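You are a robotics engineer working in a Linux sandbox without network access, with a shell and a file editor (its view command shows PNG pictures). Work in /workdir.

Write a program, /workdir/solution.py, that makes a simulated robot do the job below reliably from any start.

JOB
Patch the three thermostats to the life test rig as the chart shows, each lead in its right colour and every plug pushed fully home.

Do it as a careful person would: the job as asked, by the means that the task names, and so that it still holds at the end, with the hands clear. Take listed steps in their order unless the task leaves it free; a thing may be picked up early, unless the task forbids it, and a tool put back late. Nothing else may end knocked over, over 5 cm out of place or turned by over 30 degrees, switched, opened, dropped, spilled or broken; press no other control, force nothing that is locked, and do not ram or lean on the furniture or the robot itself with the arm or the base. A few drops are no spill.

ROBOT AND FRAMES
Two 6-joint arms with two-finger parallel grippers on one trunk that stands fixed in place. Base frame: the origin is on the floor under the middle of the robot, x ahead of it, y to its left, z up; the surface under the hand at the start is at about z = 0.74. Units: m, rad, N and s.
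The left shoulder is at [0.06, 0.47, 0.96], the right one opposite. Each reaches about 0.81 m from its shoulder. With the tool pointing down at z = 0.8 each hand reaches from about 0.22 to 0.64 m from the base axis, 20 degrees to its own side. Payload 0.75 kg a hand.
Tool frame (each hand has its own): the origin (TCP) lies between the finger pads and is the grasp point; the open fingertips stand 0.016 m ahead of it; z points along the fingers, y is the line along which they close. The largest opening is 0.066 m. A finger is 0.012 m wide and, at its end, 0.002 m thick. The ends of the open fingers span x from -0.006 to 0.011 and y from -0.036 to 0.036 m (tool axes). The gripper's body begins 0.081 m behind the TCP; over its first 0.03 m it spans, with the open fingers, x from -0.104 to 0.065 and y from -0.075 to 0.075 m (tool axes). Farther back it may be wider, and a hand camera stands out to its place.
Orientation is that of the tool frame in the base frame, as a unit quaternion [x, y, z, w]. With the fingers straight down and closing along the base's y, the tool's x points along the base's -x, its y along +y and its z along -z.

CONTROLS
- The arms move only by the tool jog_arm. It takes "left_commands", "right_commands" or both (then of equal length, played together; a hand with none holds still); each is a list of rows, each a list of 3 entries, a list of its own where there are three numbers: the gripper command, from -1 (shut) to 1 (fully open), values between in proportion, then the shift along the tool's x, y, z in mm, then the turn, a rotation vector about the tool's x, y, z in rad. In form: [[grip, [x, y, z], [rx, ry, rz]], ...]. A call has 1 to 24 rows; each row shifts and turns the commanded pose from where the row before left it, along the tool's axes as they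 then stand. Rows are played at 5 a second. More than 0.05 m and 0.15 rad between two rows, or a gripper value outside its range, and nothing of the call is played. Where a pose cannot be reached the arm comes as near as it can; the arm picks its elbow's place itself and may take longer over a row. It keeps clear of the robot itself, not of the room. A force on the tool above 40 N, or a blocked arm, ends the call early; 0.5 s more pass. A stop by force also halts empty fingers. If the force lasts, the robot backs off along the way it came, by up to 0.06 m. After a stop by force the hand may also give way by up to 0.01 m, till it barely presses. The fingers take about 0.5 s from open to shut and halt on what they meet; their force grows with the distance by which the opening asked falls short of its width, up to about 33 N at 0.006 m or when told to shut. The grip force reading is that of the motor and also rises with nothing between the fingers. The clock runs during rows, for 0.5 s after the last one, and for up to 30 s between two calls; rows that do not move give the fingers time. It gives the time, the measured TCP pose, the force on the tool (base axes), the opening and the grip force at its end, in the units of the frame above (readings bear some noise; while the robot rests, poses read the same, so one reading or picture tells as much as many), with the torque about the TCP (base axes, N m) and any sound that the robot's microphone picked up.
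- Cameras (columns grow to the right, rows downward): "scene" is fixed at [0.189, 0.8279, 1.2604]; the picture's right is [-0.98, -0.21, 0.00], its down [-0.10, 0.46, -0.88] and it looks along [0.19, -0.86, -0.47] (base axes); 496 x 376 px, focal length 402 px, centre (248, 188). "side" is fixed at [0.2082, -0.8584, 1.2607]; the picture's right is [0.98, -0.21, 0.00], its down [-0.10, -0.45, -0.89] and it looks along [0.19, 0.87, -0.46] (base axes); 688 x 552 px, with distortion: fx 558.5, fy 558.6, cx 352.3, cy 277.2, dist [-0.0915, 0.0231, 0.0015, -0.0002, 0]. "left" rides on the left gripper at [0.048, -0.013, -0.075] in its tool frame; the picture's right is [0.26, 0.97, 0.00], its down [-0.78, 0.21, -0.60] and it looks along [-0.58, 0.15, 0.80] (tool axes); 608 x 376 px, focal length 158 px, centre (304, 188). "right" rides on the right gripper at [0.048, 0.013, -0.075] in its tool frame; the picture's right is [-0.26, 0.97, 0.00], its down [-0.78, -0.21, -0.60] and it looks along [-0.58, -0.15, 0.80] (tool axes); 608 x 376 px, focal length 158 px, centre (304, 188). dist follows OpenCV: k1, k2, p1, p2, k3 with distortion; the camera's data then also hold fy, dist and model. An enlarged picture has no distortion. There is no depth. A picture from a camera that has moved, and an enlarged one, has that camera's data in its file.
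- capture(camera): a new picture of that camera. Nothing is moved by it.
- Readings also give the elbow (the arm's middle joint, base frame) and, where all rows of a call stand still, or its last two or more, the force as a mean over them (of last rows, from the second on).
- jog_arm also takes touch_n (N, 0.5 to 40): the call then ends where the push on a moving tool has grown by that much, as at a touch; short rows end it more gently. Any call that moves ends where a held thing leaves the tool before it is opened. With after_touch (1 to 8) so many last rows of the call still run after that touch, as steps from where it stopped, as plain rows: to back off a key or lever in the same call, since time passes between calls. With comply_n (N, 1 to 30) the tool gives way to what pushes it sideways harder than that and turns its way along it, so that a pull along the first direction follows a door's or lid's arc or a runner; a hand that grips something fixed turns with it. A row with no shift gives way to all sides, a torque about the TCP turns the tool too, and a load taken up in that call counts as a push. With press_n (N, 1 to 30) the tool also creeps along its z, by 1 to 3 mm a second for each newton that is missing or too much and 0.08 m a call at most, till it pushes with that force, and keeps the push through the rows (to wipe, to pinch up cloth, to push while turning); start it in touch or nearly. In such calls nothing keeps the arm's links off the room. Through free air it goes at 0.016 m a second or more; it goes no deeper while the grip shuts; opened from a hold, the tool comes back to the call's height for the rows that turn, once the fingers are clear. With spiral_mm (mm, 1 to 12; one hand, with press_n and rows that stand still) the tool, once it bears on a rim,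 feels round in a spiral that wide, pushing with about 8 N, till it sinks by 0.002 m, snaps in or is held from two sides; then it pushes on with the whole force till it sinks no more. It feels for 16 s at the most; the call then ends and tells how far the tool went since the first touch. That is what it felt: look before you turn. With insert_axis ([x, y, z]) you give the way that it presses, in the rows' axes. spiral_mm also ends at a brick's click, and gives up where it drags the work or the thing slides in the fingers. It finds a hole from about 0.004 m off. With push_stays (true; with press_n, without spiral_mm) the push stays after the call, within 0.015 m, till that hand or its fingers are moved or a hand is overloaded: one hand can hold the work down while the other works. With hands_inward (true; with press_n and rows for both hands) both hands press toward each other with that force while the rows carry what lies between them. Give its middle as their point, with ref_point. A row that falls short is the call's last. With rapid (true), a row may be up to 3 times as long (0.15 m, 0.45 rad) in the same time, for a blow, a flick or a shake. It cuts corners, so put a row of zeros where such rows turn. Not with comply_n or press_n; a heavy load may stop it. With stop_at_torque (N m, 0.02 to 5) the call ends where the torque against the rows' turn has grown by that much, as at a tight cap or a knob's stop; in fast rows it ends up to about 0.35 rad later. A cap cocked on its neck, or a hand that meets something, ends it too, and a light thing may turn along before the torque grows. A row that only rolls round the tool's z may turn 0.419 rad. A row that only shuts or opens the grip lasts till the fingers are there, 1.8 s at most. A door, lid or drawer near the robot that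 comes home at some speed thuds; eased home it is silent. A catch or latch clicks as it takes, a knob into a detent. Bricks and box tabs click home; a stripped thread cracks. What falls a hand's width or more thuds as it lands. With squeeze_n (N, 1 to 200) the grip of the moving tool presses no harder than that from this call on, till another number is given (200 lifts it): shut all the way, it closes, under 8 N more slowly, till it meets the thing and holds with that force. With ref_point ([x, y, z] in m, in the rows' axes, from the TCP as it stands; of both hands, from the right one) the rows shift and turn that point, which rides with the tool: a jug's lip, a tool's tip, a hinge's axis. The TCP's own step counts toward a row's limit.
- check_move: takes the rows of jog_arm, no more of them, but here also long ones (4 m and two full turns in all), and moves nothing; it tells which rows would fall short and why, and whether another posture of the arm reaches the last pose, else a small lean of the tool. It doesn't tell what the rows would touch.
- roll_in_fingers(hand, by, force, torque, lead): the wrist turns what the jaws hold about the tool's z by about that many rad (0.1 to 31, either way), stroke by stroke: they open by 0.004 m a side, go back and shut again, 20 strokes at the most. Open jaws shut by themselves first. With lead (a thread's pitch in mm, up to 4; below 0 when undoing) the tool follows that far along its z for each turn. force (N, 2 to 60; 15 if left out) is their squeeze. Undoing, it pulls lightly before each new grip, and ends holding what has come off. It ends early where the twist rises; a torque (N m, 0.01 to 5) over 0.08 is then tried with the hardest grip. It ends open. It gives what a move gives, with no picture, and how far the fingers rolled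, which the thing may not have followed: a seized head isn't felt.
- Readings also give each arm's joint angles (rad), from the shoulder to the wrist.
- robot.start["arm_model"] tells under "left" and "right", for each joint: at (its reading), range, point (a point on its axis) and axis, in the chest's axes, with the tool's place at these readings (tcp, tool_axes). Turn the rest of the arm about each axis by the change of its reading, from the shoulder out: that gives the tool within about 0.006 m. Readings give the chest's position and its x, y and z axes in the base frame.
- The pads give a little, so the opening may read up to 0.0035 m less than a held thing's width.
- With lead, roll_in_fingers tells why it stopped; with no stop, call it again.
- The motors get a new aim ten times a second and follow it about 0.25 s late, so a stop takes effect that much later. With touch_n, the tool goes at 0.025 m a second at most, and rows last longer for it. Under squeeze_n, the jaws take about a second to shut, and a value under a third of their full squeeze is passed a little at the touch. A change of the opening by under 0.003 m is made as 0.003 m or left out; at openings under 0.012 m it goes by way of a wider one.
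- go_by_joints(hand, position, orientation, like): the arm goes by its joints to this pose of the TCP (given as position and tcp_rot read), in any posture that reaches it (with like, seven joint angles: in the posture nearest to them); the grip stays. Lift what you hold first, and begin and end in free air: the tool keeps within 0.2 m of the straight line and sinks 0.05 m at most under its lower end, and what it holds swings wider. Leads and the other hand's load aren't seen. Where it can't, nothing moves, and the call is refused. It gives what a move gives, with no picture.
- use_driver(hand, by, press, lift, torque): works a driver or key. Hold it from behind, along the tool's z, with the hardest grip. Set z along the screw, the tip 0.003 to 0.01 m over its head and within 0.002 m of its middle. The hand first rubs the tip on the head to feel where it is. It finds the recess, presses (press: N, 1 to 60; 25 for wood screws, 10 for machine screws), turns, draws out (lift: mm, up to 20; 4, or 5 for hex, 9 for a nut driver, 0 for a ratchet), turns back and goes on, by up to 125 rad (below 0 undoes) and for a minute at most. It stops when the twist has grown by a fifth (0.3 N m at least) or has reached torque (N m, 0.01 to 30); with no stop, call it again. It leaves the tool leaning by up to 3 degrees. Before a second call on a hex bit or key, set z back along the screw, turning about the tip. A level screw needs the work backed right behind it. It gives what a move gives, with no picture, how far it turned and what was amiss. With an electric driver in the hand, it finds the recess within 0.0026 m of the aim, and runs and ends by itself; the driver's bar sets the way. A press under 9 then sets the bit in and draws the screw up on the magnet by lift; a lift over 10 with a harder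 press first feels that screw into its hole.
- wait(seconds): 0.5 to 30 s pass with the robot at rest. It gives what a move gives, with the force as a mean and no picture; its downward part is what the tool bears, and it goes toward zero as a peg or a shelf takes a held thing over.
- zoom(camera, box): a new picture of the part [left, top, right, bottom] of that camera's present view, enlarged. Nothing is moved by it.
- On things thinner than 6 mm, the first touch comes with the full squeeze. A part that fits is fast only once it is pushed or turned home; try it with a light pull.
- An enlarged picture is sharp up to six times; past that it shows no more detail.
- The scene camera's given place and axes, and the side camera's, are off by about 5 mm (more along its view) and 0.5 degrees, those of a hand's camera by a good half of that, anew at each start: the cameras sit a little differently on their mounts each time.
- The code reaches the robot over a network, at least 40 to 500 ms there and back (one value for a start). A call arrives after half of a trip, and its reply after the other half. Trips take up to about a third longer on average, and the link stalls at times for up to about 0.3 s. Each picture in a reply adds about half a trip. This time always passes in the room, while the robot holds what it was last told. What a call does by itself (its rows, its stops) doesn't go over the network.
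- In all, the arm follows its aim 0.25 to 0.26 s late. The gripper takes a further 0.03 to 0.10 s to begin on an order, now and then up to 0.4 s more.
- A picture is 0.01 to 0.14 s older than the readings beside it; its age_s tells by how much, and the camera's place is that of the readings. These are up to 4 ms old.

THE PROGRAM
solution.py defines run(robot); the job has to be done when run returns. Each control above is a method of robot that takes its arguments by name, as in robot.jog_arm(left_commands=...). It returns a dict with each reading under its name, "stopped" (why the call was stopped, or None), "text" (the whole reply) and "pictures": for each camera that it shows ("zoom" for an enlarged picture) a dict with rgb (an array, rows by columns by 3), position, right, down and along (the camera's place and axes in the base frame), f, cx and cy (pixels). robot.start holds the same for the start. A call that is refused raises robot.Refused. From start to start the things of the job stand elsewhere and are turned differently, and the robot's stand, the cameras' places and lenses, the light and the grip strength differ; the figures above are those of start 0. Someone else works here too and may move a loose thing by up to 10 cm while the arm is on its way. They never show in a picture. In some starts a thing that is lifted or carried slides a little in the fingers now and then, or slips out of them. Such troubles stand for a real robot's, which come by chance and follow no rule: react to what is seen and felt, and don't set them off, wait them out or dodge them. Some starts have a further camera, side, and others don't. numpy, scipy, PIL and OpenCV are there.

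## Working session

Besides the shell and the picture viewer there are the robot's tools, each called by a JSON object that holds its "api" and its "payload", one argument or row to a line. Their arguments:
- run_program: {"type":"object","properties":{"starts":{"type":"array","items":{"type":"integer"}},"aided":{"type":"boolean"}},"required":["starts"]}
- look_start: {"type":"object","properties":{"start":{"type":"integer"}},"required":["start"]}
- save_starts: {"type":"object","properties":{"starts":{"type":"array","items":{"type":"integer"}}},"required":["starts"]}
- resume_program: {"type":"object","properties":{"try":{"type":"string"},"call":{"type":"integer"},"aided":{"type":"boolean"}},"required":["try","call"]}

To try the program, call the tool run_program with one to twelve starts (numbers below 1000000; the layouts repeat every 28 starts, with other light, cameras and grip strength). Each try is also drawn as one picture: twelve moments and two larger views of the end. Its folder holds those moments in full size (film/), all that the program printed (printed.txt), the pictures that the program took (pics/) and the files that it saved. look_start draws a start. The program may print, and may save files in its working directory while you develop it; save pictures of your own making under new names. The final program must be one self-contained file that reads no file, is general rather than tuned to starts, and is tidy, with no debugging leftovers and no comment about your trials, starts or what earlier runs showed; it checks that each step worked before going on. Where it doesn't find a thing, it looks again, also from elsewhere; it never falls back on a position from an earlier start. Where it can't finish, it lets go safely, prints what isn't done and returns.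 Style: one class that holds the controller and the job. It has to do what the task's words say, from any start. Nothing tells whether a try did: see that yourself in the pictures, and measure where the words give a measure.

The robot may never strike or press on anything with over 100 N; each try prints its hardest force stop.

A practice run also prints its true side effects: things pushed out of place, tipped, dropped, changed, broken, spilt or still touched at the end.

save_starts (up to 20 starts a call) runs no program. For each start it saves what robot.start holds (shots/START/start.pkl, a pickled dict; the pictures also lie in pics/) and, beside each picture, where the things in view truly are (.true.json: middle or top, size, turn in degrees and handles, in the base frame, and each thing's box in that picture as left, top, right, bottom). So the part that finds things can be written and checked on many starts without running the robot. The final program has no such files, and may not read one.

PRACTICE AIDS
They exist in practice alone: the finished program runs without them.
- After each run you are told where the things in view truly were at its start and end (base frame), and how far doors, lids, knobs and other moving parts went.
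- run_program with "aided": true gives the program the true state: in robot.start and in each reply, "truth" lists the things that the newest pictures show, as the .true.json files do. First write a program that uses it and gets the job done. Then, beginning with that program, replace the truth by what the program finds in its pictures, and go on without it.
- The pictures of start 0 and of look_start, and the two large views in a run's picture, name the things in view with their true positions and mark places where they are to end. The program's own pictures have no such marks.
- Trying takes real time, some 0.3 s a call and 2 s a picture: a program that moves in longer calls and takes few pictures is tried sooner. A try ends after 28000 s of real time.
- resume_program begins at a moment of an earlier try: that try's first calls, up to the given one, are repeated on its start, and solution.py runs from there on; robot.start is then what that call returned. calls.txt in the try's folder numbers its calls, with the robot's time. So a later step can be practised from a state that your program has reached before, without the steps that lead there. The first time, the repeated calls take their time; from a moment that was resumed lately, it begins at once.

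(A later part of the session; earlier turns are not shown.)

```bash
cd /workdir && cat solution.py | head -400
```

```text
"""Patch three thermostats to the life test rig, using the hand cameras."""
from contextlib import suppress
from types import SimpleNamespace as Record

import cv2
import numpy as np
from scipy.optimize import least_squares
from scipy.spatial.transform import Rotation

HANDS = ("left", "right")
SIDE = {"left": 1, "right": -1}
COLOURS = ("red", "blue", "yellow")
EX, EY, EZ = np.eye(3)

# The rig: along its front, each station has tabs 1, 2, 3, then LIVE, LOAD, COUNT.
SOCKET_NAMES = ("tab 1", "tab 2", "tab 3", "LIVE", "LOAD", "COUNT")
RING_KINDS = ("white",) * 3 + COLOURS
SOCKET_OFFSETS = np.array([0.25 * station + step - 0.344 for station in range(3)
                           for step in (0, 0.036, 0.072, 0.116, 0.152, 0.188)])
SOCKET_HEIGHT = 0.036
RIG_HALF_LENGTH = 0.366
# The patch chart: for each station, the rig terminals of tabs 1, 2 and 3. A lead has its terminal's colour.
CHART = (("LIVE", "LOAD", "COUNT"), ("LIVE", "COUNT", "LOAD"), ("LOAD", "LIVE", "COUNT"))
RING_RADIUS = 0.009
BENCH_Z = 0.74
BENCH_DEPTH = 0.285

# A plug's frame has its origin where the pin leaves the body, and x along the pin.
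PIN_LENGTH = 0.016
BODY_LENGTH = 0.030
PLUG_REAR = 0.038
HALF_WIDTH = 0.006
CABLE_LENGTH = 0.30
UNPAIRED_COST = 10.0
LYING_Z = BENCH_Z + HALF_WIDTH
SURE_SCORE = 0.72
# Where the pin is tried, one after the other: to the left of and above the first aim.
SEARCH = np.array([(0, 0), (0, 0.7), (0, -0.8), (0, 0), (1, 0.3), (-1, 0.3), (0, 1.6), (1, -0.7), (-1, -0.7),
                   (0, -1.8), (2, 0), (-2, 0)]) / 1000
HOME_GAP = 0.0013
# Side forces (N, to the left and upward) that wiggle a pin which binds in its socket.
WIGGLE = np.array([(0, 0), (4, -9), (4, -9), (-4, 9), (-4, 9), (-3, -7), (-3, -7), (3, 5)])

JOINTS = [0, 1, 3, 4, 5, 6]
FULL_OPENING = 0.066
FINGER_END = 0.016
# Seen from the hand camera, the fingers begin this far forward of the tool's axis.
FINGER_SLOPE = 0.40


def rot(vector):
    """Rotation matrices of one or many rotation vectors."""
    return Rotation.from_rotvec(vector).as_matrix()


def rotvec(matrix):
    return Rotation.from_matrix(matrix).as_rotvec()


def norm(vector):
    return np.linalg.norm(vector, axis=-1)


def tool_axes(yaw=0.0, pitch=0.0, roll=0.0):
    """Tool axes with the fingers down, pitched forward, rolled and turned (degrees)."""
    yaw, pitch, roll = np.radians([yaw, pitch, roll])
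    return rot(yaw * EZ) @ rot(roll * EX) @ rot(-pitch * EY) @ np.diag([-1.0, 1.0, -1.0])


def heading(plug):
    """The direction of a plug's pin on the bench (degrees)."""
    return np.degrees(np.arctan2(plug.axes[1, 0], plug.axes[0, 0]))


def project(view, points):
    local = (np.asarray(points) - view.origin) @ view.axes
    return local[..., :2] / np.maximum(local[..., 2:], 1e-3) * view.f + view.centre


def sight_lines(view, pixels):
    """Directions of pixels in the camera's own axes."""
    flat = (np.asarray(pixels, float) - view.centre) / view.f
    return np.concatenate([flat, np.ones(flat.shape[:-1] + (1,))], -1)


def on_plane(view, pixels, point, normal):
    rays = sight_lines(view, pixels) @ view.axes.T
    return view.origin + rays * ((point - view.origin) @ normal / (rays @ normal))[..., None]


def sample(image, pixels):
    """Image values at an array of pixel positions; zero outside the image."""
    grid = pixels.reshape(-1, pixels.shape[-2], 2).astype(np.float32)
    values = cv2.remap(image, grid[..., 0], grid[..., 1], cv2.INTER_LINEAR)
    return values.reshape(pixels.shape[:-1] + image.shape[2:])


def in_picture(view, pixels, margin=1.0):
    rows, columns = view.image.shape[:2]
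    return ((pixels >= margin) & (pixels <= [columns - 1 - margin, rows - 1 - margin])).all(-1)


def tint(rgb, colour):
    """How purely pixels show a lead colour, whatever their brightness: 0 to 1."""
    r, g, b = rgb[..., 0], rgb[..., 1], rgb[..., 2]
    if colour == "red":
        other = np.maximum(g, b)
        value = (r - other) / (r + other + 12) / 0.6
    elif colour == "blue":
        value = (b - r) / (b + r + 12) / 0.6
    else:
        glare = 1 + 0.6 * np.clip((np.minimum(r, g) - 205) / 35, 0, 1)
        value = np.minimum(glare * (g - b) / (g + b + 12) / 0.7, (r - 0.6 * g) / (r + g + 12) / 0.18)
    return np.clip(value, 0, 1)


def other_tint(rgb, colour):
    """How purely pixels show any lead colour but this one."""
    return np.max([tint(rgb, other) for other in COLOURS if other != colour], 0)


def plug_parts():
    """Corner points of a plug's three convex parts: body, boot and pin."""
    def octagon(x, half):
        return [(x, a * p, b * q) for a in (1, -1) for b in (1, -1)
                for p, q in ((half, half - 1.5), (half - 1.5, half))]

    def circle(x, radius):
        return [(x, radius * np.cos(t), radius * np.sin(t)) for t in np.arange(24) * np.pi / 12]

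    body = octagon(0, 4.3) + octagon(-1.7, 6) + octagon(-28.3, 6) + octagon(-30, 4.3)
    boot = circle(-30, 4) + circle(-36.5, 4) + circle(-38, 2.5)
    pin = circle(0, 1.8) + circle(14.9, 1.8) + circle(15.5, 1.2)
    return [np.array(part) / 1000 for part in (body, boot, pin)]


PLUG_PARTS = plug_parts()


def plug_outline(view, origin, axes, spacing=3.0):
    """Points on a plug's silhouette (plug frame), their picture normals, and which are pin."""
    pixels = [project(view, part @ axes.T + origin).astype(np.float32) for part in PLUG_PARTS]
    hulls = [cv2.convexHull(part, returnPoints=False)[:, 0] for part in pixels]
    points, normals, is_pin = [], [], []
    for k, (part, flat, hull) in enumerate(zip(PLUG_PARTS, pixels, hulls)):
        ahead = np.roll(hull, -1)
        sides = flat[ahead] - flat[hull]
        ends = np.r_[0, np.cumsum(norm(sides))]
        for along in np.arange(spacing / 2, min(ends[-1], 2000), spacing):
            side = np.searchsorted(ends, along) - 1
            length = ends[side + 1] - ends[side]
            t = (along - ends[side]) / length
            pixel = flat[hull[side]] + t * sides[side]
            normal = sides[side, ::-1] * [1, -1] / length
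            normal *= np.sign((pixel - flat.mean(0)) @ normal)
            outside = tuple(map(float, pixel + normal))
            if all(cv2.pointPolygonTest(pixels[o][hulls[o]], outside, True) < -1
                   for o in range(3) if o != k):
                points.append(part[hull[side]] * (1 - t) + part[ahead[side]] * t)
                normals.append(normal)
                is_pin.append(k == 2)
    return np.array(points), np.array(normals), np.array(is_pin, bool)


def plug_edges(view, pixels, normals, is_pin, colour, reach):
    """Distance along each normal to the plug's edge, where one was found, and where another lead hides it."""
    steps = np.arange(-reach - 3, reach + 3.01, 0.5)
    lines = pixels[:, None] + normals[:, None] * steps[None, :, None]
    rgb = sample(view.image, lines)
    coloured = tint(rgb, colour)
    steel = np.minimum(rgb[..., 0], 1.2 * rgb[..., 2]) * (1 - coloured)
    steel /= max(np.percentile(steel[is_pin], 85) if is_pin.any() else 0, 20)
    inside = np.where(is_pin[:, None], steel, coloured)
    drop = inside[:, :-8] - inside[:, 8:]
    contrast = norm(np.sqrt(rgb[:, 2:-6] + 4) - np.sqrt(rgb[:, 6:-2] + 4))
    steps = steps[4:-4]
    best = (drop * contrast * np.exp(-0.5 * (steps / reach) ** 2)).argmax(1)
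    near = np.abs(np.arange(len(steps)) - best[:, None]) <= 3
    weight = norm(rgb[:, 3:-5] - rgb[:, 5:-3]) ** 2 * near + 1e-9
    hidden = other_tint(rgb[np.arange(len(best)), best + 8], colour) > 0.55
    found = (in_picture(view, lines).all(1) & (drop[np.arange(len(best)), best] > 0.25)
             & (best > 0) & (best < len(steps) - 1) & ~hidden)
    return weight @ steps / weight.sum(1), found, hidden


def fit_plug(view, origin, axes, colour, spread, reaches=(8, 5, 3, 3), jaws=None):
    """Fit a plug's pose to its outline. spread: prior shift and turn along the plug's axes.

    For a held plug, jaws is the line along which they close; the sides that they hide are left out.
    """
    frame = axes if jaws is None else np.array([axes[:, 0], jaws, np.cross(axes[:, 0], jaws)]).T

    def pose(x):
        return origin + frame @ x[:3], rot(frame @ x[3:]) @ axes

    def misses(x):
        at, turned = pose(x)
        return ((project(view, points @ turned.T + at) - edges) * normals).sum(1)

    x, prior = np.zeros(6), np.asarray(spread, float) ** -2
    for reach in reaches:
        at, turned = pose(x)
        points, normals, is_pin = plug_outline(view, at, turned)
        if len(points) < 15:
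            return None
        if jaws is not None:
            shown = (points[:, 0] < -0.027) | (points[:, 0] > -0.001)
            points, normals, is_pin = points[shown], normals[shown], is_pin[shown]
        pixels = project(view, points @ turned.T + at)
        shift, found, hidden = plug_edges(view, pixels, normals, is_pin, colour, reach)
        edges = pixels + normals * shift[:, None]
        if found.sum() < 12:
            return None
        for _ in range(3):
            miss = misses(x)
            slope = np.array([misses(x + step) - miss for step in np.eye(6) * 1e-5]).T / 1e-5
            weight = found * np.where(is_pin, 0.4, 1) / (1 + (4 * miss / reach) ** 2) * (3 / reach) ** 2
            x -= np.linalg.solve(slope.T @ (slope * weight[:, None]) + np.diag(prior),
                                 slope.T @ (weight * miss) + prior * x)
    close = found & (np.abs(misses(x)) < 1.3)
    at, turned = pose(x)
    return Record(colour=colour, origin=at, axes=turned,
                  share=close[~is_pin].sum() / max((~is_pin).sum() - 0.6 * hidden[~is_pin].sum(), 1))


def fit_ring(view, centre, axes, slack=1.0):
    """Fit the rim of a socket's ring near centre, in the plane of axes' y and z."""
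    angles = np.arange(72) * np.pi / 36
    cos, sin = np.cos(angles), np.sin(angles)
    spokes = cos[:, None] * axes[:, 1] + sin[:, None] * axes[:, 2]
    basis = np.c_[np.ones(72), cos, sin, np.cos(2 * angles), np.sin(2 * angles)]
    prior = np.array([0.002 * slack, 0.01, 0.01, 0.0005 * slack, 0.0005 * slack]) ** -2.0
    radii = np.arange(0.0045, 0.0135, 0.0001)
    for tolerance in (0.0008, 0.0004, 0.0002):
        lines = project(view, centre + spokes[:, None] * radii[None, :, None])
        rgb = sample(view.image, lines)
        inner = rgb[:, 3:15].mean(1)
        paint = np.median(inner[norm(inner) >= np.percentile(norm(inner), 55)], 0)
        step = norm(rgb[:, 6:] - rgb[:, :-6])
        likeness = norm(np.sqrt(rgb + 4) - np.sqrt(paint + 4))
        score = step * (np.roll(likeness, 5, 1)[:, :-6] < 2.5) * (likeness[:, 6:] > likeness[:, :-6])
        score[:, :8] = 0
        best = score.argmax(1)
        weight = step ** 2 * (np.abs(np.arange(step.shape[1]) - best[:, None]) <= 6) + 1e-9
        rim = weight @ radii[3:-3] / weight.sum(1) - RING_RADIUS
        found = (score.max(1) > 12) & in_picture(view, lines[np.arange(72), best + 6])
        if found.sum() < 14:
            return None
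        x = np.zeros(5)
        for scale in (0.002, 0.001, tolerance, tolerance, tolerance):
            weight = found / (1 + ((rim - basis @ x) / scale) ** 2) ** 2 / 0.0003 ** 2
            x = np.linalg.solve(basis.T @ (basis * weight[:, None]) + np.diag(prior), basis.T @ (weight * rim))
        centre = centre + axes[:, 1:] @ x[1:3]
    close = found & (np.abs(rim - basis @ x) < 0.0003)
    purity = {colour: tint(paint, colour) for colour in COLOURS}
    kind = max(purity, key=purity.get)
    if purity[kind] < 0.55:
        kind = "white" if paint.min() > 0.45 * paint.max() else None
    return Record(centre=centre, radius=RING_RADIUS + x[0], kind=kind, share=close.mean())


def find_rings(view, point, axes):
    """All whole socket rings that a view shows near the rig's front plane."""
    cell = 0.0007
    across = np.arange(-0.32, 0.32, cell) + (view.origin - point) @ axes[:, 1]
    up = np.arange(-0.08, 0.06, cell)
    grid = point + across[None, :, None] * axes[:, 1] + up[:, None, None] * axes[:, 2]
    bright = np.log(sample(view.image, project(view, grid)).max(2) + 12)
    circle = np.zeros((17, 17), np.uint8)
    cv2.circle(circle, (8, 8), 8, 1)
    score = cv2.erode(bright, circle) - cv2.blur(bright, (3, 3))
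    peaks = np.argwhere((score > 0.35) & (score == cv2.dilate(score, np.ones((15, 15)))))
    rings = [fit_ring(view, grid[row, column], axes) for row, column in peaks[:60]]
    return [ring for ring in rings
            if ring and ring.kind and ring.share > 0.7 and abs(ring.radius / RING_RADIUS - 1) < 0.3]


def top_view(views, low, high, cell, in_sight):
    """Views from one viewpoint, merged into one that looks straight down on the bench."""
    origin = np.mean([view.origin for view in views], 0)
    xs, ys = np.arange(low[0], high[0], cell), np.arange(low[1], high[1], cell)
    grid = np.stack(np.meshgrid(xs, ys, [LYING_Z], indexing="ij"), -1)[:, :, 0]
    total, weights = np.zeros(grid.shape, np.float32), np.zeros(grid.shape[:2], np.float32)
    for view in views:
        pixels = project(view, grid)
        size = np.array(view.image.shape[1::-1])
        weight = np.clip(np.minimum(pixels - 1, size - 2 - pixels).min(-1), 0, 60) ** 2
        rays = (grid - view.origin) @ view.axes @ view.arm.mount_axes.T
        weight *= np.clip((rays[..., 0] / np.abs(rays[..., 2]) + FINGER_SLOPE) / 0.1, 0, 1) ** 2
        weight *= in_sight(origin, grid)
        total += sample(view.image, pixels) * weight[..., None]
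        weights += weight
    return Record(image=total / np.maximum(weights, 1e-6)[..., None], seen=weights > 0, origin=origin, cell=cell,
                  axes=np.array([EY, EX, -EZ]).T, f=(origin[2] - LYING_Z) / cell,
                  centre=(origin[1::-1] - [ys[0], xs[0]]) / cell)


def plug_guesses(top, own, other):
    """Middles and headings of the patches in a top view that are shaped like a plug's body."""
    cell = 0.0015
    shrink = top.cell / cell
    own, other = (cv2.resize(mask, None, fx=shrink, fy=shrink, interpolation=cv2.INTER_AREA) for mask in (own, other))
    x, y = np.mgrid[-18:19, -18:19] * cell
    angles, scores = np.arange(18) * np.pi / 18, []
    for angle in angles:
        along = np.abs(x * np.cos(angle) + y * np.sin(angle))
        across = np.abs(y * np.cos(angle) - x * np.sin(angle))
        body = (along < BODY_LENGTH / 2) & (across < HALF_WIDTH)
        around = (along < BODY_LENGTH / 2 + 0.006) & (across < HALF_WIDTH + 0.006) & ~body
        filled, hidden = (cv2.filter2D(mask, -1, body / body.sum()) for mask in (own, other))
        scores.append(filled + np.minimum(0.6 * hidden, filled) - 0.5 * cv2.filter2D(own, -1, around / around.sum()))
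    best, which = np.max(scores, 0), np.argmax(scores, 0)
    peaks = np.argwhere((best > 0.5) & (best == cv2.dilate(best, np.ones((7, 7)))))
    return [(on_plane(top, (peak[::-1] + 0.5) / shrink - 0.5, LYING_Z * EZ, EZ), angles[which[tuple(peak)]])
            for peak in peaks[np.argsort(-best[tuple(peaks.T)])][:40]]


def match_plug(top, maps, middle, angle):
    """The best match of a plug's shape near a guess, by what shows on its body, on its pin and round it."""
    lean = np.abs((middle - top.origin) @ rot(angle * EZ))[:2] / (top.origin[2] - LYING_Z)
    length, width = np.array([BODY_LENGTH / 2, HALF_WIDTH]) + HALF_WIDTH * lean * 0.8
    body = [(x, y) for x in np.linspace(-1, 1, 9) * (length - 0.0015) for y in np.linspace(-1, 1, 5) * (width - 0.0015)]
    boot = [(-0.021, y) for y in (-0.002, 0.002)]
    pin = [(x, 0) for x in np.linspace(length + 0.003, 0.028, 5)]
    rim = ([(x, side * (width + 0.003)) for x in np.linspace(-0.012, 0.012, 5) for side in (1, -1)]
           + [(x, side * 0.0045) for x in (length + 0.003, length + 0.006) for side in (1, -1)]
           + [(-length - 0.005, side * (width + 0.001)) for side in (1, -1)])
    shifts = np.add.outer(np.arange(-8, 9), 1j * np.arange(-4, 5)).ravel() / 1000
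    places = complex(*middle[:2]) + np.exp(1j * angle) * shifts
    turns = np.exp(1j * (angle + np.radians(np.arange(-16, 17, 4))))
    values = []
    for points, image in zip((body + boot, pin, rim), maps):
        spots = (places[:, None, None] + turns[:, None] * (np.array(points) @ [1, 1j])).reshape(-1, len(points))
        spots = np.stack([spots.real, spots.imag, np.full(spots.shape, LYING_Z)], -1)
        values.append(sample(image, project(top, spots)).mean(1))
    scores = values[0] + 0.4 * values[1] - 0.6 * values[2]
    place, turn = divmod(scores.argmax(), len(turns))
    axes = rot(np.angle(turns[turn]) * EZ)
    return dict(origin=np.array([places[place].real, places[place].imag, LYING_Z]) + axes[:, 0] * BODY_LENGTH / 2,
                axes=axes, score=scores.max() / 1.4)


def find_plugs(top):
    """The sure and the doubtful plugs that lie on the bench, best match first."""
    grey = top.image.min(2)
    bench = cv2.medianBlur(grey.astype(np.uint8), 21) + 8.0
    steel = np.clip((grey / bench - 1.1) / 0.5, 0, 1).astype(np.float32)
    masks = {colour: np.clip((tint(top.image, colour) - 0.25) / 0.35, 0, 1) for colour in COLOURS}
    coloured = cv2.morphologyEx(np.max(list(masks.values()), 0), cv2.MORPH_CLOSE, np.ones((5, 5)))
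    matches = []
    for colour, own in masks.items():
        maps = (0.6 * own + 1.4 * coloured - 1, np.maximum(2 * steel, coloured) - 1, own)
        matches += [Record(colour=colour, socket=None, mate=None, **match_plug(top, maps, middle, angle + turn))
                    for middle, angle in plug_guesses(top, own, coloured - own) for turn in (0, np.pi)]
    sure, doubtful = [], []
    for plug in sorted(matches, key=lambda plug: -plug.score):
        rivals = [other.colour for other in sure if norm(body_middle(plug) - body_middle(other)) < 0.0105]
        if plug.score > 0.1 and plug.colour not in rivals:
            (sure if plug.score > SURE_SCORE and not rivals else doubtful).append(plug)
    return sure, doubtful


def body_middle(plug):
    return plug.origin - plug.axes[:, 0] * BODY_LENGTH / 2


def plug_box(origin, axes, pad):
    """Corners of a box round a plug."""
    corners = np.array([[x, y, z] for x in (PIN_LENGTH + pad, -PLUG_REAR - pad)
                        for y in (-HALF_WIDTH - pad, HALF_WIDTH + pad) for z in (-HALF_WIDTH, HALF_WIDTH)])
    return corners @ axes.T + origin


def share_in_colour(view, origin, axes, xs, ys, z, colours):
    """How much of a patch, given in a plug's frame, shows one of these colours."""
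    points = np.array([(x, y, z) for x in xs for y in ys]) @ np.swapaxes(axes, -1, -2) + origin[..., None, :]
    rgb = sample(view.image, project(view, points)[None])[0]
    return np.any([tint(rgb, colour) > 0.5 for colour in colours], 0).mean(-1)


def covered(view, plug, back, ahead=0.004):
    """Whether another lead lies on a plug where the fingers take it, or ahead of that."""
    others = [colour for colour in COLOURS if colour != plug.colour]
    return share_in_colour(view, plug.origin, rot(np.radians(heading(plug)) * EZ),
                           np.linspace(-back - 0.008, ahead, 25), (-0.003, 0, 0.003), HALF_WIDTH, others) > 0.04


def hooked(view, plug):
    """Whether another lead hangs on a plug's pin."""
    others = [colour for colour in COLOURS if colour != plug.colour]
    return (share_in_colour(view, plug.origin, plug.axes, np.linspace(0.004, 0.014, 21), [0], 0.001, others) > 0.15
            or share_in_colour(view, plug.origin, plug.axes, np.linspace(0.01, 0.014, 9), [0], 0.001, COLOURS) > 0.5)


def hemmed_in(view, plug, back, width):
    """Whether anything lies beside a plug, where the fingers would close."""
    ys = np.outer([1, -1], width / 2 + np.arange(0.003, 0.0091, 0.001)).ravel()
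    return share_in_colour(view, plug.origin, rot(np.radians(heading(plug)) * EZ),
                           np.linspace(-0.009, 0.009, 13) - back, ys, -0.002, COLOURS) > 0.02
```

{"api": "run_program", "payload": {
  "starts": [11200,11201,11202,11203,11204,11205,11207,11208,11213,11217,11221,11225]
}}

```text
start 11200: the program ran to its end; ended at 1258 s after 927 calls; force stops 2, the hardest at 40 N; side effects: none; picture: runs/039_start11200/film.png
truly, at the start (base frame, m): red test lead middle [0.367, 0.401, 0.743]; red test plug middle [0.465, 0.383, 0.746], turned -111.0 degrees; red test plug middle [0.452, 0.348, 0.746], turned -111.0 degrees; blue test lead middle [0.304, 0.297, 0.743]; blue test plug middle [0.402, 0.276, 0.746], turned -113.0 degrees; blue test plug middle [0.387, 0.241, 0.746], turned -113.0 degrees; yellow test lead middle [0.381, 0.224, 0.743]; yellow test plug middle [0.478, 0.238, 0.746], turned -123.0 degrees; yellow test plug middle [0.457, 0.206, 0.746], turned -123.0 degrees; red test lead middle [0.358, 0.03, 0.743]; red test plug middle [0.456, 0.009, 0.746], turned -113.0 degrees; red test plug middle [0.441, -0.026, 0.746], turned -113.0 degrees; blue test lead middle [0.306, -0.079, 0.743]; blue test plug middle [0.406, -0.068, 0.746], turned -95.0 degrees; blue test plug middle [0.403, -0.106, 0.746], turned -95.0 degrees; yellow test lead middle [0.368, 0.139, 0.743]
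truly, at the end (base frame, m): red test lead middle [0.411, 0.286, 0.759]; red test plug middle [0.504, 0.344, 0.776], turned -90.0 degrees; red test plug middle [0.504, 0.228, 0.776], turned -90.0 degrees; blue test lead middle [0.412, 0.238, 0.76]; blue test plug middle [0.504, 0.308, 0.776], turned -90.0 degrees; blue test plug middle [0.504, 0.192, 0.776], turned -90.0 degrees; yellow test lead middle [0.418, 0.196, 0.76]; yellow test plug middle [0.504, 0.272, 0.776], turned -90.0 degrees; yellow test plug middle [0.504, 0.156, 0.776], turned -90.0 degrees; red test lead middle [0.411, 0.035, 0.758]; red test plug middle [0.504, 0.094, 0.776], turned -90.0 degrees; red test plug middle [0.504, -0.022, 0.776], turned -90.0 degrees; blue test lead middle [0.407, -0.017, 0.763]; blue test plug middle [0.504, 0.022, 0.776], turned -90.0 degrees; blue test plug middle [0.504, -0.058, 0.776], turned -90.0 degrees; yellow test lead middle [0.426, -0.019, 0.765]

start 11201: the program ran to its end; ended at 1006 s after 831 calls; force stops 3, the hardest at 40 N; side effects: none; picture: runs/039_start11201/film.png
truly, at the start (base frame, m): red test lead middle [0.339, 0.228, 0.743]; red test plug middle [0.403, 0.297, 0.746], turned -63.0 degrees; red test plug middle [0.437, 0.27, 0.746], turned -55.0 degrees; blue test lead middle [0.355, 0.188, 0.744]; blue test plug middle [0.459, 0.191, 0.746], turned -94.0 degrees; blue test plug middle [0.446, 0.169, 0.746], turned -89.0 degrees; yellow test lead middle [0.334, 0.136, 0.743]; yellow test plug middle [0.434, 0.13, 0.746], turned -105.0 degrees; yellow test plug middle [0.424, 0.093, 0.746], turned -105.0 degrees; red test lead middle [0.355, -0.03, 0.743]; red test plug middle [0.455, -0.023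, 0.746], turned -97.0 degrees; red test plug middle [0.45, -0.061, 0.746], turned -97.0 degrees; blue test lead middle [0.339, -0.096, 0.743]; blue test plug middle [0.44, -0.1, 0.746], turned -103.0 degrees; blue test plug middle [0.43, -0.137, 0.746], turned -103.0 degrees; yellow test lead middle [0.326, 0.05, 0.743]
truly, at the end (base frame, m): red test lead middle [0.41, 0.235, 0.764]; red test plug middle [0.504, 0.294, 0.776], turned -90.0 degrees; red test plug middle [0.504, 0.178, 0.776], turned -90.0 degrees; blue test lead middle [0.411, 0.193, 0.76]; blue test plug middle [0.504, 0.258, 0.776], turned -89.0 degrees; blue test plug middle [0.504, 0.142, 0.776], turned -90.0 degrees; yellow test lead middle [0.411, 0.176, 0.762]; yellow test plug middle [0.504, 0.222, 0.776], turned -90.0 degrees; yellow test plug middle [0.503, 0.106, 0.776], turned -90.0 degrees; red test lead middle [0.411, -0.017, 0.761]; red test plug middle [0.504, 0.044, 0.776], turned -90.0 degrees; red test plug middle [0.504, -0.072, 0.776], turned -90.0 degrees; blue test lead middle [0.432, -0.248, 0.768]; blue test plug middle [0.503, -0.206, 0.776], turned -90.0 degrees; blue test plug middle [0.504, -0.358, 0.776], turned -91.0 degrees; yellow test lead middle [0.42, -0.048, 0.768]

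start 11202: the program ran to its end; ended at 1425 s after 956 calls; force stops 0; side effects: none; picture: runs/039_start11202/film.png
truly, at the start (base frame, m): red test lead middle [0.344, 0.317, 0.743]; red test plug middle [0.443, 0.333, 0.746], turned -91.0 degrees; red test plug middle [0.442, 0.295, 0.746], turned -91.0 degrees; blue test lead middle [0.379, 0.228, 0.743]; blue test plug middle [0.479, 0.216, 0.746], turned -108.0 degrees; blue test plug middle [0.467, 0.18, 0.746], turned -108.0 degrees; yellow test lead middle [0.382, 0.096, 0.743]; yellow test plug middle [0.478, 0.126, 0.746], turned -84.0 degrees; yellow test plug middle [0.482, 0.089, 0.746], turned -84.0 degrees; red test lead middle [0.293, -0.054, 0.743]; red test plug middle [0.393, -0.041, 0.746], turned -94.0 degrees; red test plug middle [0.39, -0.079, 0.746], turned -94.0 degrees; blue test lead middle [0.359, -0.1, 0.743]; blue test plug middle [0.462, -0.102, 0.746], turned -114.0 degrees; blue test plug middle [0.447, -0.136, 0.746], turned -114.0 degrees; yellow test lead middle [0.306, 0.056, 0.743]
truly, at the end (base frame, m): red test lead middle [0.41, 0.234, 0.762]; red test plug middle [0.504, 0.294, 0.776], turned -89.0 degrees; red test plug middle [0.504, 0.178, 0.776], turned -90.0 degrees; blue test lead middle [0.41, 0.2, 0.76]; blue test plug middle [0.504, 0.258, 0.776], turned -90.0 degrees; blue test plug middle [0.504, 0.142, 0.776], turned -90.0 degrees; yellow test lead middle [0.41, 0.164, 0.761]; yellow test plug middle [0.504, 0.222, 0.776], turned -90.0 degrees; yellow test plug middle [0.504, 0.106, 0.776], turned -90.0 degrees; red test lead middle [0.41, -0.013, 0.762]; red test plug middle [0.504, 0.044, 0.776], turned -90.0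 degrees; red test plug middle [0.503, -0.072, 0.776], turned -90.0 degrees; blue test lead middle [0.41, -0.081, 0.759]; blue test plug middle [0.504, -0.028, 0.776], turned -90.0 degrees; blue test plug middle [0.504, -0.108, 0.776], turned -90.0 degrees; yellow test lead middle [0.414, -0.068, 0.762]

start 11203: the program ran to its end; ended at 1481 s after 866 calls; force stops 0; side effects: none; picture: runs/039_start11203/film.png
truly, at the start (base frame, m): red test lead middle [0.349, 0.236, 0.743]; red test plug middle [0.428, 0.297, 0.746], turned -63.0 degrees; red test plug middle [0.446, 0.263, 0.746], turned -63.0 degrees; blue test lead middle [0.34, 0.168, 0.744]; blue test plug middle [0.438, 0.208, 0.746], turned -76.0 degrees; blue test plug middle [0.434, 0.171, 0.746], turned -73.0 degrees; yellow test lead middle [0.348, 0.12, 0.744]; yellow test plug middle [0.444, 0.133, 0.746], turned -94.0 degrees; yellow test plug middle [0.448, 0.097, 0.746], turned -93.0 degrees; red test lead middle [0.359, -0.062, 0.743]; red test plug middle [0.457, -0.041, 0.746], turned -88.0 degrees; red test plug middle [0.458, -0.079, 0.746], turned -88.0 degrees; blue test lead middle [0.282, -0.114, 0.743]; blue test plug middle [0.38, -0.092, 0.746], turned -89.0 degrees; blue test plug middle [0.381, -0.13, 0.746], turned -89.0 degrees; yellow test lead middle [0.329, 0.032, 0.743]
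truly, at the end (base frame, m): red test lead middle [0.41, 0.234, 0.76]; red test plug middle [0.504, 0.294, 0.776], turned -90.0 degrees; red test plug middle [0.503, 0.178, 0.776], turned -90.0 degrees; blue test lead middle [0.41, 0.197, 0.767]; blue test plug middle [0.503, 0.142, 0.776], turned 90.0 degrees; blue test plug middle [0.504, 0.258, 0.776], turned 90.0 degrees; yellow test lead middle [0.411, 0.167, 0.759]; yellow test plug middle [0.504, 0.222, 0.776], turned -90.0 degrees; yellow test plug middle [0.504, 0.106, 0.776], turned -90.0 degrees; red test lead middle [0.416, -0.027, 0.76]; red test plug middle [0.504, 0.044, 0.776], turned -90.0 degrees; red test plug middle [0.504, -0.072, 0.776], turned -90.0 degrees; blue test lead middle [0.408, -0.068, 0.759]; blue test plug middle [0.504, -0.028, 0.776], turned -90.0 degrees; blue test plug middle [0.504, -0.108, 0.776], turned -90.0 degrees; yellow test lead middle [0.415, -0.061, 0.762]

start 11204: the program ran to its end; ended at 1477 s after 991 calls; force stops 1, the hardest at 40 N; side effects: none; picture: runs/039_start11204/film.png
truly, at the start (base frame, m): red test lead middle [0.288, 0.306, 0.743]; red test plug middle [0.383, 0.339, 0.746], turned -82.0 degrees; red test plug middle [0.389, 0.301, 0.746], turned -82.0 degrees; blue test lead middle [0.388, 0.263, 0.743]; blue test plug middle [0.48, 0.306, 0.746], turned -76.0 degrees; blue test plug middle [0.489, 0.269, 0.746], turned -76.0 degrees; yellow test lead middle [0.266, 0.15, 0.743]; yellow test plug middle [0.362, 0.177, 0.746], turned -86.0 degrees; yellow test plug middle [0.365, 0.139, 0.746], turned -86.0 degrees; red test lead middle [0.384, 0.005, 0.743]; red test plug middle [0.478, 0.019, 0.746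], turned -93.0 degrees; red test plug middle [0.487, -0.014, 0.746], turned -91.0 degrees; blue test lead middle [0.346, -0.043, 0.743]; blue test plug middle [0.445, -0.066, 0.746], turned -115.0 degrees; blue test plug middle [0.428, -0.1, 0.746], turned -116.0 degrees; yellow test lead middle [0.406, 0.076, 0.743]
truly, at the end (base frame, m): red test lead middle [0.411, 0.276, 0.761]; red test plug middle [0.504, 0.344, 0.776], turned -90.0 degrees; red test plug middle [0.504, 0.228, 0.776], turned -90.0 degrees; blue test lead middle [0.412, 0.258, 0.76]; blue test plug middle [0.504, 0.308, 0.776], turned -90.0 degrees; blue test plug middle [0.504, 0.192, 0.776], turned -90.0 degrees; yellow test lead middle [0.41, 0.214, 0.763]; yellow test plug middle [0.504, 0.272, 0.776], turned -90.0 degrees; yellow test plug middle [0.504, 0.156, 0.776], turned -90.0 degrees; red test lead middle [0.412, 0.024, 0.759]; red test plug middle [0.503, 0.094, 0.776], turned -90.0 degrees; red test plug middle [0.504, -0.022, 0.776], turned -90.0 degrees; blue test lead middle [0.408, -0.019, 0.759]; blue test plug middle [0.504, 0.022, 0.776], turned -90.0 degrees; blue test plug middle [0.504, -0.058, 0.776], turned -90.0 degrees; yellow test lead middle [0.414, -0.018, 0.763]

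start 11205: the program ran to its end; ended at 1293 s after 1009 calls; force stops 4, the hardest at 40 N; side effects: none; picture: runs/039_start11205/film.png
truly, at the start (base frame, m): red test lead middle [0.33, 0.315, 0.743]; red test plug middle [0.43, 0.308, 0.746], turned -105.0 degrees; red test plug middle [0.42, 0.271, 0.746], turned -105.0 degrees; blue test lead middle [0.394, 0.207, 0.743]; blue test plug middle [0.495, 0.208, 0.746], turned -101.0 degrees; blue test plug middle [0.488, 0.17, 0.746], turned -101.0 degrees; yellow test lead middle [0.39, 0.091, 0.743]; yellow test plug middle [0.485, 0.121, 0.746], turned -82.0 degrees; yellow test plug middle [0.491, 0.083, 0.746], turned -83.0 degrees; red test lead middle [0.43, -0.065, 0.743]; red test plug middle [0.528, -0.045, 0.746], turned -89.0 degrees; red test plug middle [0.529, -0.083, 0.746], turned -89.0 degrees; blue test lead middle [0.363, -0.179, 0.743]; blue test plug middle [0.446, -0.122, 0.746], turned -66.0 degrees; blue test plug middle [0.461, -0.157, 0.746], turned -66.0 degrees; yellow test lead middle [0.389, 0.034, 0.743]
truly, at the end (base frame, m): red test lead middle [0.46, 0.235, 0.762]; red test plug middle [0.554, 0.294, 0.776], turned -90.0 degrees; red test plug middle [0.554, 0.178, 0.776], turned -90.0 degrees; blue test lead middle [0.46, 0.2, 0.759]; blue test plug middle [0.554, 0.258, 0.776], turned -90.0 degrees; blue test plug middle [0.554, 0.142, 0.776], turned -90.0 degrees; yellow test lead middle [0.46, 0.164, 0.761]; yellow test plug middle [0.554, 0.222, 0.776], turned -90.0 degrees; yellow test plug middle [0.554, 0.106, 0.776], turned -90.0 degrees; red test lead middle [0.461, -0.016, 0.758]; red test plug middle [0.554, 0.044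, 0.776], turned -90.0 degrees; red test plug middle [0.553, -0.071, 0.776], turned -91.0 degrees; blue test lead middle [0.458, -0.067, 0.76]; blue test plug middle [0.554, -0.028, 0.776], turned -90.0 degrees; blue test plug middle [0.554, -0.108, 0.776], turned -90.0 degrees; yellow test lead middle [0.463, -0.068, 0.764]

start 11207: the program ran to its end; ended at 1286 s after 994 calls; force stops 0; side effects: none; picture: runs/039_start11207/film.png
truly, at the start (base frame, m): red test lead middle [0.274, 0.219, 0.743]; red test plug middle [0.367, 0.257, 0.746], turned -78.0 degrees; red test plug middle [0.375, 0.22, 0.746], turned -78.0 degrees; blue test lead middle [0.389, 0.208, 0.743]; blue test plug middle [0.487, 0.227, 0.746], turned -117.0 degrees; blue test plug middle [0.47, 0.193, 0.746], turned -117.0 degrees; yellow test lead middle [0.318, 0.058, 0.743]; yellow test plug middle [0.409, 0.099, 0.746], turned -77.0 degrees; yellow test plug middle [0.418, 0.062, 0.746], turned -77.0 degrees; red test lead middle [0.364, -0.129, 0.743]; red test plug middle [0.458, -0.095, 0.746], turned -81.0 degrees; red test plug middle [0.464, -0.133, 0.746], turned -81.0 degrees; blue test lead middle [0.317, -0.209, 0.743]; blue test plug middle [0.411, -0.172, 0.746], turned -79.0 degrees; blue test plug middle [0.418, -0.209, 0.746], turned -79.0 degrees; yellow test lead middle [0.351, -0.044, 0.743]
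truly, at the end (base frame, m): red test lead middle [0.419, 0.161, 0.762]; red test plug middle [0.504, 0.244, 0.776], turned -90.0 degrees; red test plug middle [0.504, 0.128, 0.776], turned -90.0 degrees; blue test lead middle [0.415, 0.137, 0.761]; blue test plug middle [0.504, 0.208, 0.776], turned -90.0 degrees; blue test plug middle [0.504, 0.092, 0.776], turned -90.0 degrees; yellow test lead middle [0.41, 0.118, 0.762]; yellow test plug middle [0.504, 0.172, 0.776], turned -90.0 degrees; yellow test plug middle [0.504, 0.056, 0.776], turned -90.0 degrees; red test lead middle [0.411, -0.065, 0.759]; red test plug middle [0.504, -0.006, 0.776], turned -90.0 degrees; red test plug middle [0.504, -0.122, 0.776], turned -90.0 degrees; blue test lead middle [0.408, -0.118, 0.759]; blue test plug middle [0.504, -0.078, 0.776], turned -90.0 degrees; blue test plug middle [0.504, -0.158, 0.776], turned -90.0 degrees; yellow test lead middle [0.414, -0.115, 0.763]

start 11208: the program ran to its end; ended at 1543 s after 983 calls; force stops 3, the hardest at 40 N; side effects: none; picture: runs/039_start11208/film.png
truly, at the start (base frame, m): red test lead middle [0.351, 0.362, 0.743]; red test plug middle [0.443, 0.403, 0.746], turned -77.0 degrees; red test plug middle [0.452, 0.366, 0.746], turned -77.0 degrees; blue test lead middle [0.371, 0.253, 0.743]; blue test plug middle [0.455, 0.31, 0.746], turned -67.0 degrees; blue test plug middle [0.469, 0.275, 0.746], turned -66.0 degrees; yellow test lead middle [0.326, 0.2, 0.744]; yellow test plug middle [0.422, 0.231, 0.746], turned -81.0 degrees; yellow test plug middle [0.425, 0.193, 0.746], turned -84.0 degrees; red test lead middle [0.361, 0.029, 0.743]; red test plug middle [0.458, 0.067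, 0.746], turned -73.0 degrees; red test plug middle [0.456, 0.029, 0.746], turned -74.0 degrees; blue test lead middle [0.364, -0.027, 0.743]; blue test plug middle [0.462, -0.012, 0.746], turned -91.0 degrees; blue test plug middle [0.463, -0.05, 0.746], turned -93.0 degrees; yellow test lead middle [0.469, 0.219, 0.744]
truly, at the end (base frame, m): red test lead middle [0.46, 0.336, 0.761]; red test plug middle [0.554, 0.394, 0.776], turned -90.0 degrees; red test plug middle [0.554, 0.278, 0.776], turned -90.0 degrees; blue test lead middle [0.46, 0.3, 0.759]; blue test plug middle [0.554, 0.358, 0.776], turned -90.0 degrees; blue test plug middle [0.554, 0.242, 0.776], turned -90.0 degrees; yellow test lead middle [0.46, 0.264, 0.763]; yellow test plug middle [0.554, 0.322, 0.776], turned -90.0 degrees; yellow test plug middle [0.554, 0.206, 0.776], turned -90.0 degrees; red test lead middle [0.46, 0.085, 0.759]; red test plug middle [0.553, 0.144, 0.776], turned -90.0 degrees; red test plug middle [0.554, 0.028, 0.776], turned -90.0 degrees; blue test lead middle [0.463, 0.011, 0.761]; blue test plug middle [0.554, 0.072, 0.776], turned -90.0 degrees; blue test plug middle [0.554, -0.008, 0.776], turned -90.0 degrees; yellow test lead middle [0.519, 0.006, 0.774]

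start 11213: the program ran to its end; ended at 1540 s after 1000 calls; force stops 0; side effects: none; picture: runs/039_start11213/film.png
truly, at the start (base frame, m): red test lead middle [0.284, 0.312, 0.743]; red test plug middle [0.382, 0.293, 0.746], turned -112.0 degrees; red test plug middle [0.368, 0.258, 0.746], turned -112.0 degrees; blue test lead middle [0.362, 0.219, 0.743]; blue test plug middle [0.461, 0.233, 0.746], turned -93.0 degrees; blue test plug middle [0.459, 0.195, 0.746], turned -93.0 degrees; yellow test lead middle [0.35, 0.119, 0.743]; yellow test plug middle [0.448, 0.136, 0.746], turned -91.0 degrees; yellow test plug middle [0.448, 0.098, 0.746], turned -91.0 degrees; red test lead middle [0.284, -0.032, 0.743]; red test plug middle [0.384, -0.024, 0.746], turned -96.0 degrees; red test plug middle [0.379, -0.061, 0.746], turned -96.0 degrees; blue test lead middle [0.338, -0.081, 0.744]; blue test plug middle [0.436, -0.103, 0.746], turned -114.0 degrees; blue test plug middle [0.421, -0.138, 0.746], turned -114.0 degrees; yellow test lead middle [0.381, 0.014, 0.743]
truly, at the end (base frame, m): red test lead middle [0.41, 0.235, 0.762]; red test plug middle [0.504, 0.294, 0.776], turned -90.0 degrees; red test plug middle [0.504, 0.178, 0.776], turned -90.0 degrees; blue test lead middle [0.411, 0.203, 0.758]; blue test plug middle [0.504, 0.258, 0.776], turned -90.0 degrees; blue test plug middle [0.504, 0.142, 0.776], turned -90.0 degrees; yellow test lead middle [0.41, 0.164, 0.76]; yellow test plug middle [0.504, 0.222, 0.776], turned -90.0 degrees; yellow test plug middle [0.504, 0.106, 0.776], turned -90.0 degrees; red test lead middle [0.412, -0.01, 0.762]; red test plug middle [0.504, 0.044, 0.776], turned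 -90.0 degrees; red test plug middle [0.504, -0.072, 0.776], turned -90.0 degrees; blue test lead middle [0.411, -0.05, 0.758]; blue test plug middle [0.504, -0.028, 0.776], turned -91.0 degrees; blue test plug middle [0.504, -0.108, 0.776], turned -91.0 degrees; yellow test lead middle [0.414, -0.069, 0.763]

start 11217: the program ran to its end; ended at 1130 s after 857 calls; force stops 2, the hardest at 40 N; side effects: none; picture: runs/039_start11217/film.png
truly, at the start (base frame, m): red test lead middle [0.362, 0.418, 0.743]; red test plug middle [0.456, 0.384, 0.746], turned -120.0 degrees; red test plug middle [0.437, 0.351, 0.746], turned -120.0 degrees; blue test lead middle [0.27, 0.239, 0.743]; blue test plug middle [0.366, 0.269, 0.746], turned -83.0 degrees; blue test plug middle [0.37, 0.231, 0.746], turned -83.0 degrees; yellow test lead middle [0.298, 0.133, 0.744]; yellow test plug middle [0.388, 0.18, 0.746], turned -70.0 degrees; yellow test plug middle [0.396, 0.147, 0.746], turned -73.0 degrees; red test lead middle [0.317, -0.013, 0.743]; red test plug middle [0.415, 0.01, 0.746], turned -88.0 degrees; red test plug middle [0.416, -0.028, 0.746], turned -88.0 degrees; blue test lead middle [0.304, -0.119, 0.743]; blue test plug middle [0.391, -0.067, 0.746], turned -70.0 degrees; blue test plug middle [0.404, -0.103, 0.746], turned -70.0 degrees; yellow test lead middle [0.352, 0.089, 0.743]
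truly, at the end (base frame, m): red test lead middle [0.41, 0.286, 0.761]; red test plug middle [0.504, 0.344, 0.776], turned -90.0 degrees; red test plug middle [0.504, 0.228, 0.776], turned -90.0 degrees; blue test lead middle [0.41, 0.251, 0.759]; blue test plug middle [0.504, 0.308, 0.776], turned -90.0 degrees; blue test plug middle [0.504, 0.192, 0.776], turned -90.0 degrees; yellow test lead middle [0.41, 0.215, 0.762]; yellow test plug middle [0.504, 0.272, 0.776], turned -90.0 degrees; yellow test plug middle [0.504, 0.156, 0.776], turned -90.0 degrees; red test lead middle [0.411, 0.033, 0.761]; red test plug middle [0.504, 0.094, 0.776], turned -90.0 degrees; red test plug middle [0.504, -0.022, 0.776], turned -89.0 degrees; blue test lead middle [0.408, -0.018, 0.762]; blue test plug middle [0.504, 0.022, 0.776], turned -90.0 degrees; blue test plug middle [0.504, -0.058, 0.776], turned -90.0 degrees; yellow test lead middle [0.423, 0.004, 0.764]

start 11221: the program ran to its end; ended at 1375 s after 943 calls; force stops 4, the hardest at 40 N; side effects: none; picture: runs/039_start11221/film.png
truly, at the start (base frame, m): red test lead middle [0.406, 0.254, 0.743]; red test plug middle [0.506, 0.255, 0.746], turned -100.0 degrees; red test plug middle [0.499, 0.217, 0.746], turned -100.0 degrees; blue test lead middle [0.386, 0.164, 0.743]; blue test plug middle [0.485, 0.181, 0.746], turned -91.0 degrees; blue test plug middle [0.484, 0.143, 0.746], turned -91.0 degrees; yellow test lead middle [0.321, 0.055, 0.743]; yellow test plug middle [0.418, 0.082, 0.746], turned -86.0 degrees; yellow test plug middle [0.421, 0.044, 0.746], turned -86.0 degrees; red test lead middle [0.397, -0.078, 0.743]; red test plug middle [0.499, -0.08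, 0.746], turned -101.0 degrees; red test plug middle [0.488, -0.116, 0.746], turned -103.0 degrees; blue test lead middle [0.356, -0.169, 0.744]; blue test plug middle [0.457, -0.154, 0.746], turned -94.0 degrees; blue test plug middle [0.453, -0.192, 0.746], turned -90.0 degrees; yellow test lead middle [0.44, -0.007, 0.743]
truly, at the end (base frame, m): red test lead middle [0.46, 0.184, 0.761]; red test plug middle [0.554, 0.244, 0.776], turned -89.0 degrees; red test plug middle [0.554, 0.128, 0.776], turned -90.0 degrees; blue test lead middle [0.46, 0.149, 0.759]; blue test plug middle [0.554, 0.208, 0.776], turned -90.0 degrees; blue test plug middle [0.554, 0.092, 0.776], turned -90.0 degrees; yellow test lead middle [0.46, 0.114, 0.762]; yellow test plug middle [0.554, 0.172, 0.776], turned -90.0 degrees; yellow test plug middle [0.554, 0.056, 0.776], turned -90.0 degrees; red test lead middle [0.461, -0.064, 0.759]; red test plug middle [0.554, -0.006, 0.776], turned -90.0 degrees; red test plug middle [0.554, -0.122, 0.776], turned -90.0 degrees; blue test lead middle [0.458, -0.117, 0.759]; blue test plug middle [0.554, -0.078, 0.776], turned -90.0 degrees; blue test plug middle [0.554, -0.158, 0.776], turned -90.0 degrees; yellow test lead middle [0.464, -0.119, 0.763]

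start 11225: the program ran to its end; ended at 1822 s after 1213 calls; force stops 3, the hardest at 49 N; side effects: none; picture: runs/039_start11225/film.png
truly, at the start (base frame, m): red test lead middle [0.324, 0.235, 0.743]; red test plug middle [0.422, 0.258, 0.746], turned -88.0 degrees; red test plug middle [0.423, 0.22, 0.746], turned -88.0 degrees; blue test lead middle [0.248, 0.107, 0.743]; blue test plug middle [0.316, 0.182, 0.746], turned -53.0 degrees; blue test plug middle [0.337, 0.151, 0.746], turned -54.0 degrees; yellow test lead middle [0.272, 0.04, 0.743]; yellow test plug middle [0.355, 0.095, 0.746], turned -64.0 degrees; yellow test plug middle [0.368, 0.066, 0.746], turned -69.0 degrees; red test lead middle [0.332, -0.126, 0.744]; red test plug middle [0.428, -0.092, 0.746], turned -79.0 degrees; red test plug middle [0.43, -0.13, 0.746], turned -80.0 degrees; blue test lead middle [0.246, -0.159, 0.745]; blue test plug middle [0.347, -0.138, 0.747], turned -84.0 degrees; blue test plug middle [0.342, -0.182, 0.746], turned -93.0 degrees; yellow test lead middle [0.282, -0.025, 0.743]
truly, at the end (base frame, m): red test lead middle [0.36, 0.183, 0.761]; red test plug middle [0.454, 0.244, 0.776], turned -90.0 degrees; red test plug middle [0.454, 0.128, 0.776], turned -90.0 degrees; blue test lead middle [0.36, 0.151, 0.76]; blue test plug middle [0.454, 0.208, 0.776], turned -90.0 degrees; blue test plug middle [0.454, 0.092, 0.776], turned -90.0 degrees; yellow test lead middle [0.36, 0.115, 0.762]; yellow test plug middle [0.454, 0.172, 0.776], turned -90.0 degrees; yellow test plug middle [0.454, 0.056, 0.776], turned -90.0 degrees; red test lead middle [0.373, -0.087, 0.761]; red test plug middle [0.454, -0.122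, 0.776], turned 164.0 degrees; red test plug middle [0.453, -0.006, 0.776], turned -90.0 degrees; blue test lead middle [0.36, -0.11, 0.756]; blue test plug middle [0.454, -0.078, 0.776], turned -90.0 degrees; blue test plug middle [0.454, -0.158, 0.776], turned -90.0 degrees; yellow test lead middle [0.366, -0.111, 0.761]
```

```bash
cd /workdir && for d in runs/039_*; do echo "$d: $(wc -c < $d/printed.txt) $(cat $d/printed.txt | head -3)"; done; ls runs/039_start11200 runs/039_start11200/film; ls runs/039_start11200/pics | tail -20; cat tmp/tops.py; cat tmp/mont.py
```

```text
runs/039_start11200: 0 
runs/039_start11201: 0 
runs/039_start11202: 0 
runs/039_start11203: 0 
runs/039_start11204: 0 
runs/039_start11205: 0 
runs/039_start11207: 0 
runs/039_start11208: 0 
runs/039_start11213: 0 
runs/039_start11217: 0 
runs/039_start11221: 0 
runs/039_start11225: 0 
runs/039_start11200:
calls.txt
film
film.png
pics
printed.txt
solution.py

runs/039_start11200/film:
00_0s.png
01_47s.png
02_83s.png
03_142s.png
04_196s.png
05_304s.png
06_420s.png
07_610s.png
08_713s.png
09_881s.png
10_1030s.png
11_1258s.png
967_zoom.json
967_zoom.png
971_zoom.json
971_zoom.png
973_zoom.json
973_zoom.png
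975_zoom.json
975_zoom.png
977_zoom.json
977_zoom.png
979_zoom.json
979_zoom.png
981_zoom.json
981_zoom.png
983_zoom.json
983_zoom.png
985_zoom.json
985_zoom.png
987_zoom.json
987_zoom.png
import sys,glob,cv2,numpy as np
run=sys.argv[1]; ims=[]
for n in sys.argv[2:]:
    f=glob.glob(f'runs/{run}/d{n if "_" in n else n+"_top"}.jpg')[0]
    im=cv2.imread(f)
    im=im[60:480,40:710] if ('top' in f or 'pull' in f) else im
    im=cv2.resize(im,None,fx=.75,fy=.75,interpolation=cv2.INTER_AREA); c=np.zeros((315,503,3),np.uint8); h,w=min(315,im.shape[0]),min(503,im.shape[1]); c[:h,:w]=im[:h,:w]
    cv2.putText(c,n,(5,15),0,.5,(255,0,255),1); ims.append(c)
while len(ims)%3: ims.append(ims[0]*0)
cv2.imwrite('tmp/m.png',np.vstack([np.hstack(ims[i:i+3]) for i in range(0,len(ims),3)]))
import sys,cv2,numpy as np
def mont(ims,cols,out=None,scale=1,labels=None):
    ims=[cv2.imread(i) if isinstance(i,str) else i for i in ims]
    ims=[cv2.resize(i,None,fx=scale,fy=scale,interpolation=cv2.INTER_CUBIC if scale>1 else cv2.INTER_AREA) for i in ims]
    h=max(i.shape[0] for i in ims);w=max(i.shape[1] for i in ims)
    rows=(len(ims)+cols-1)//cols
    M=np.zeros((rows*h,cols*w,3),np.uint8)
    for k,i in enumerate(ims):
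        if i.ndim==2:i=cv2.cvtColor(i,cv2.COLOR_GRAY2BGR)
        M[(k//cols)*h:(k//cols)*h+i.shape[0],(k%cols)*w:(k%cols)*w+i.shape[1]]=i
        if labels: cv2.putText(M,str(labels[k]),((k%cols)*w+4,(k//cols)*h+16),0,.55,(255,0,255),2)
    if out: cv2.imwrite(out,M)
    return M
if __name__=='__main__':
    import os; sys.argv[4:]=[a for a in sys.argv[4:] if os.path.exists(a)]
    mont(sys.argv[4:],int(sys.argv[2]),sys.argv[1],float(sys.argv[3]),labels=[a.split('/')[-1][:-4] if 'shots' not in a else a.split('/')[1] for a in sys.argv[4:]])
```

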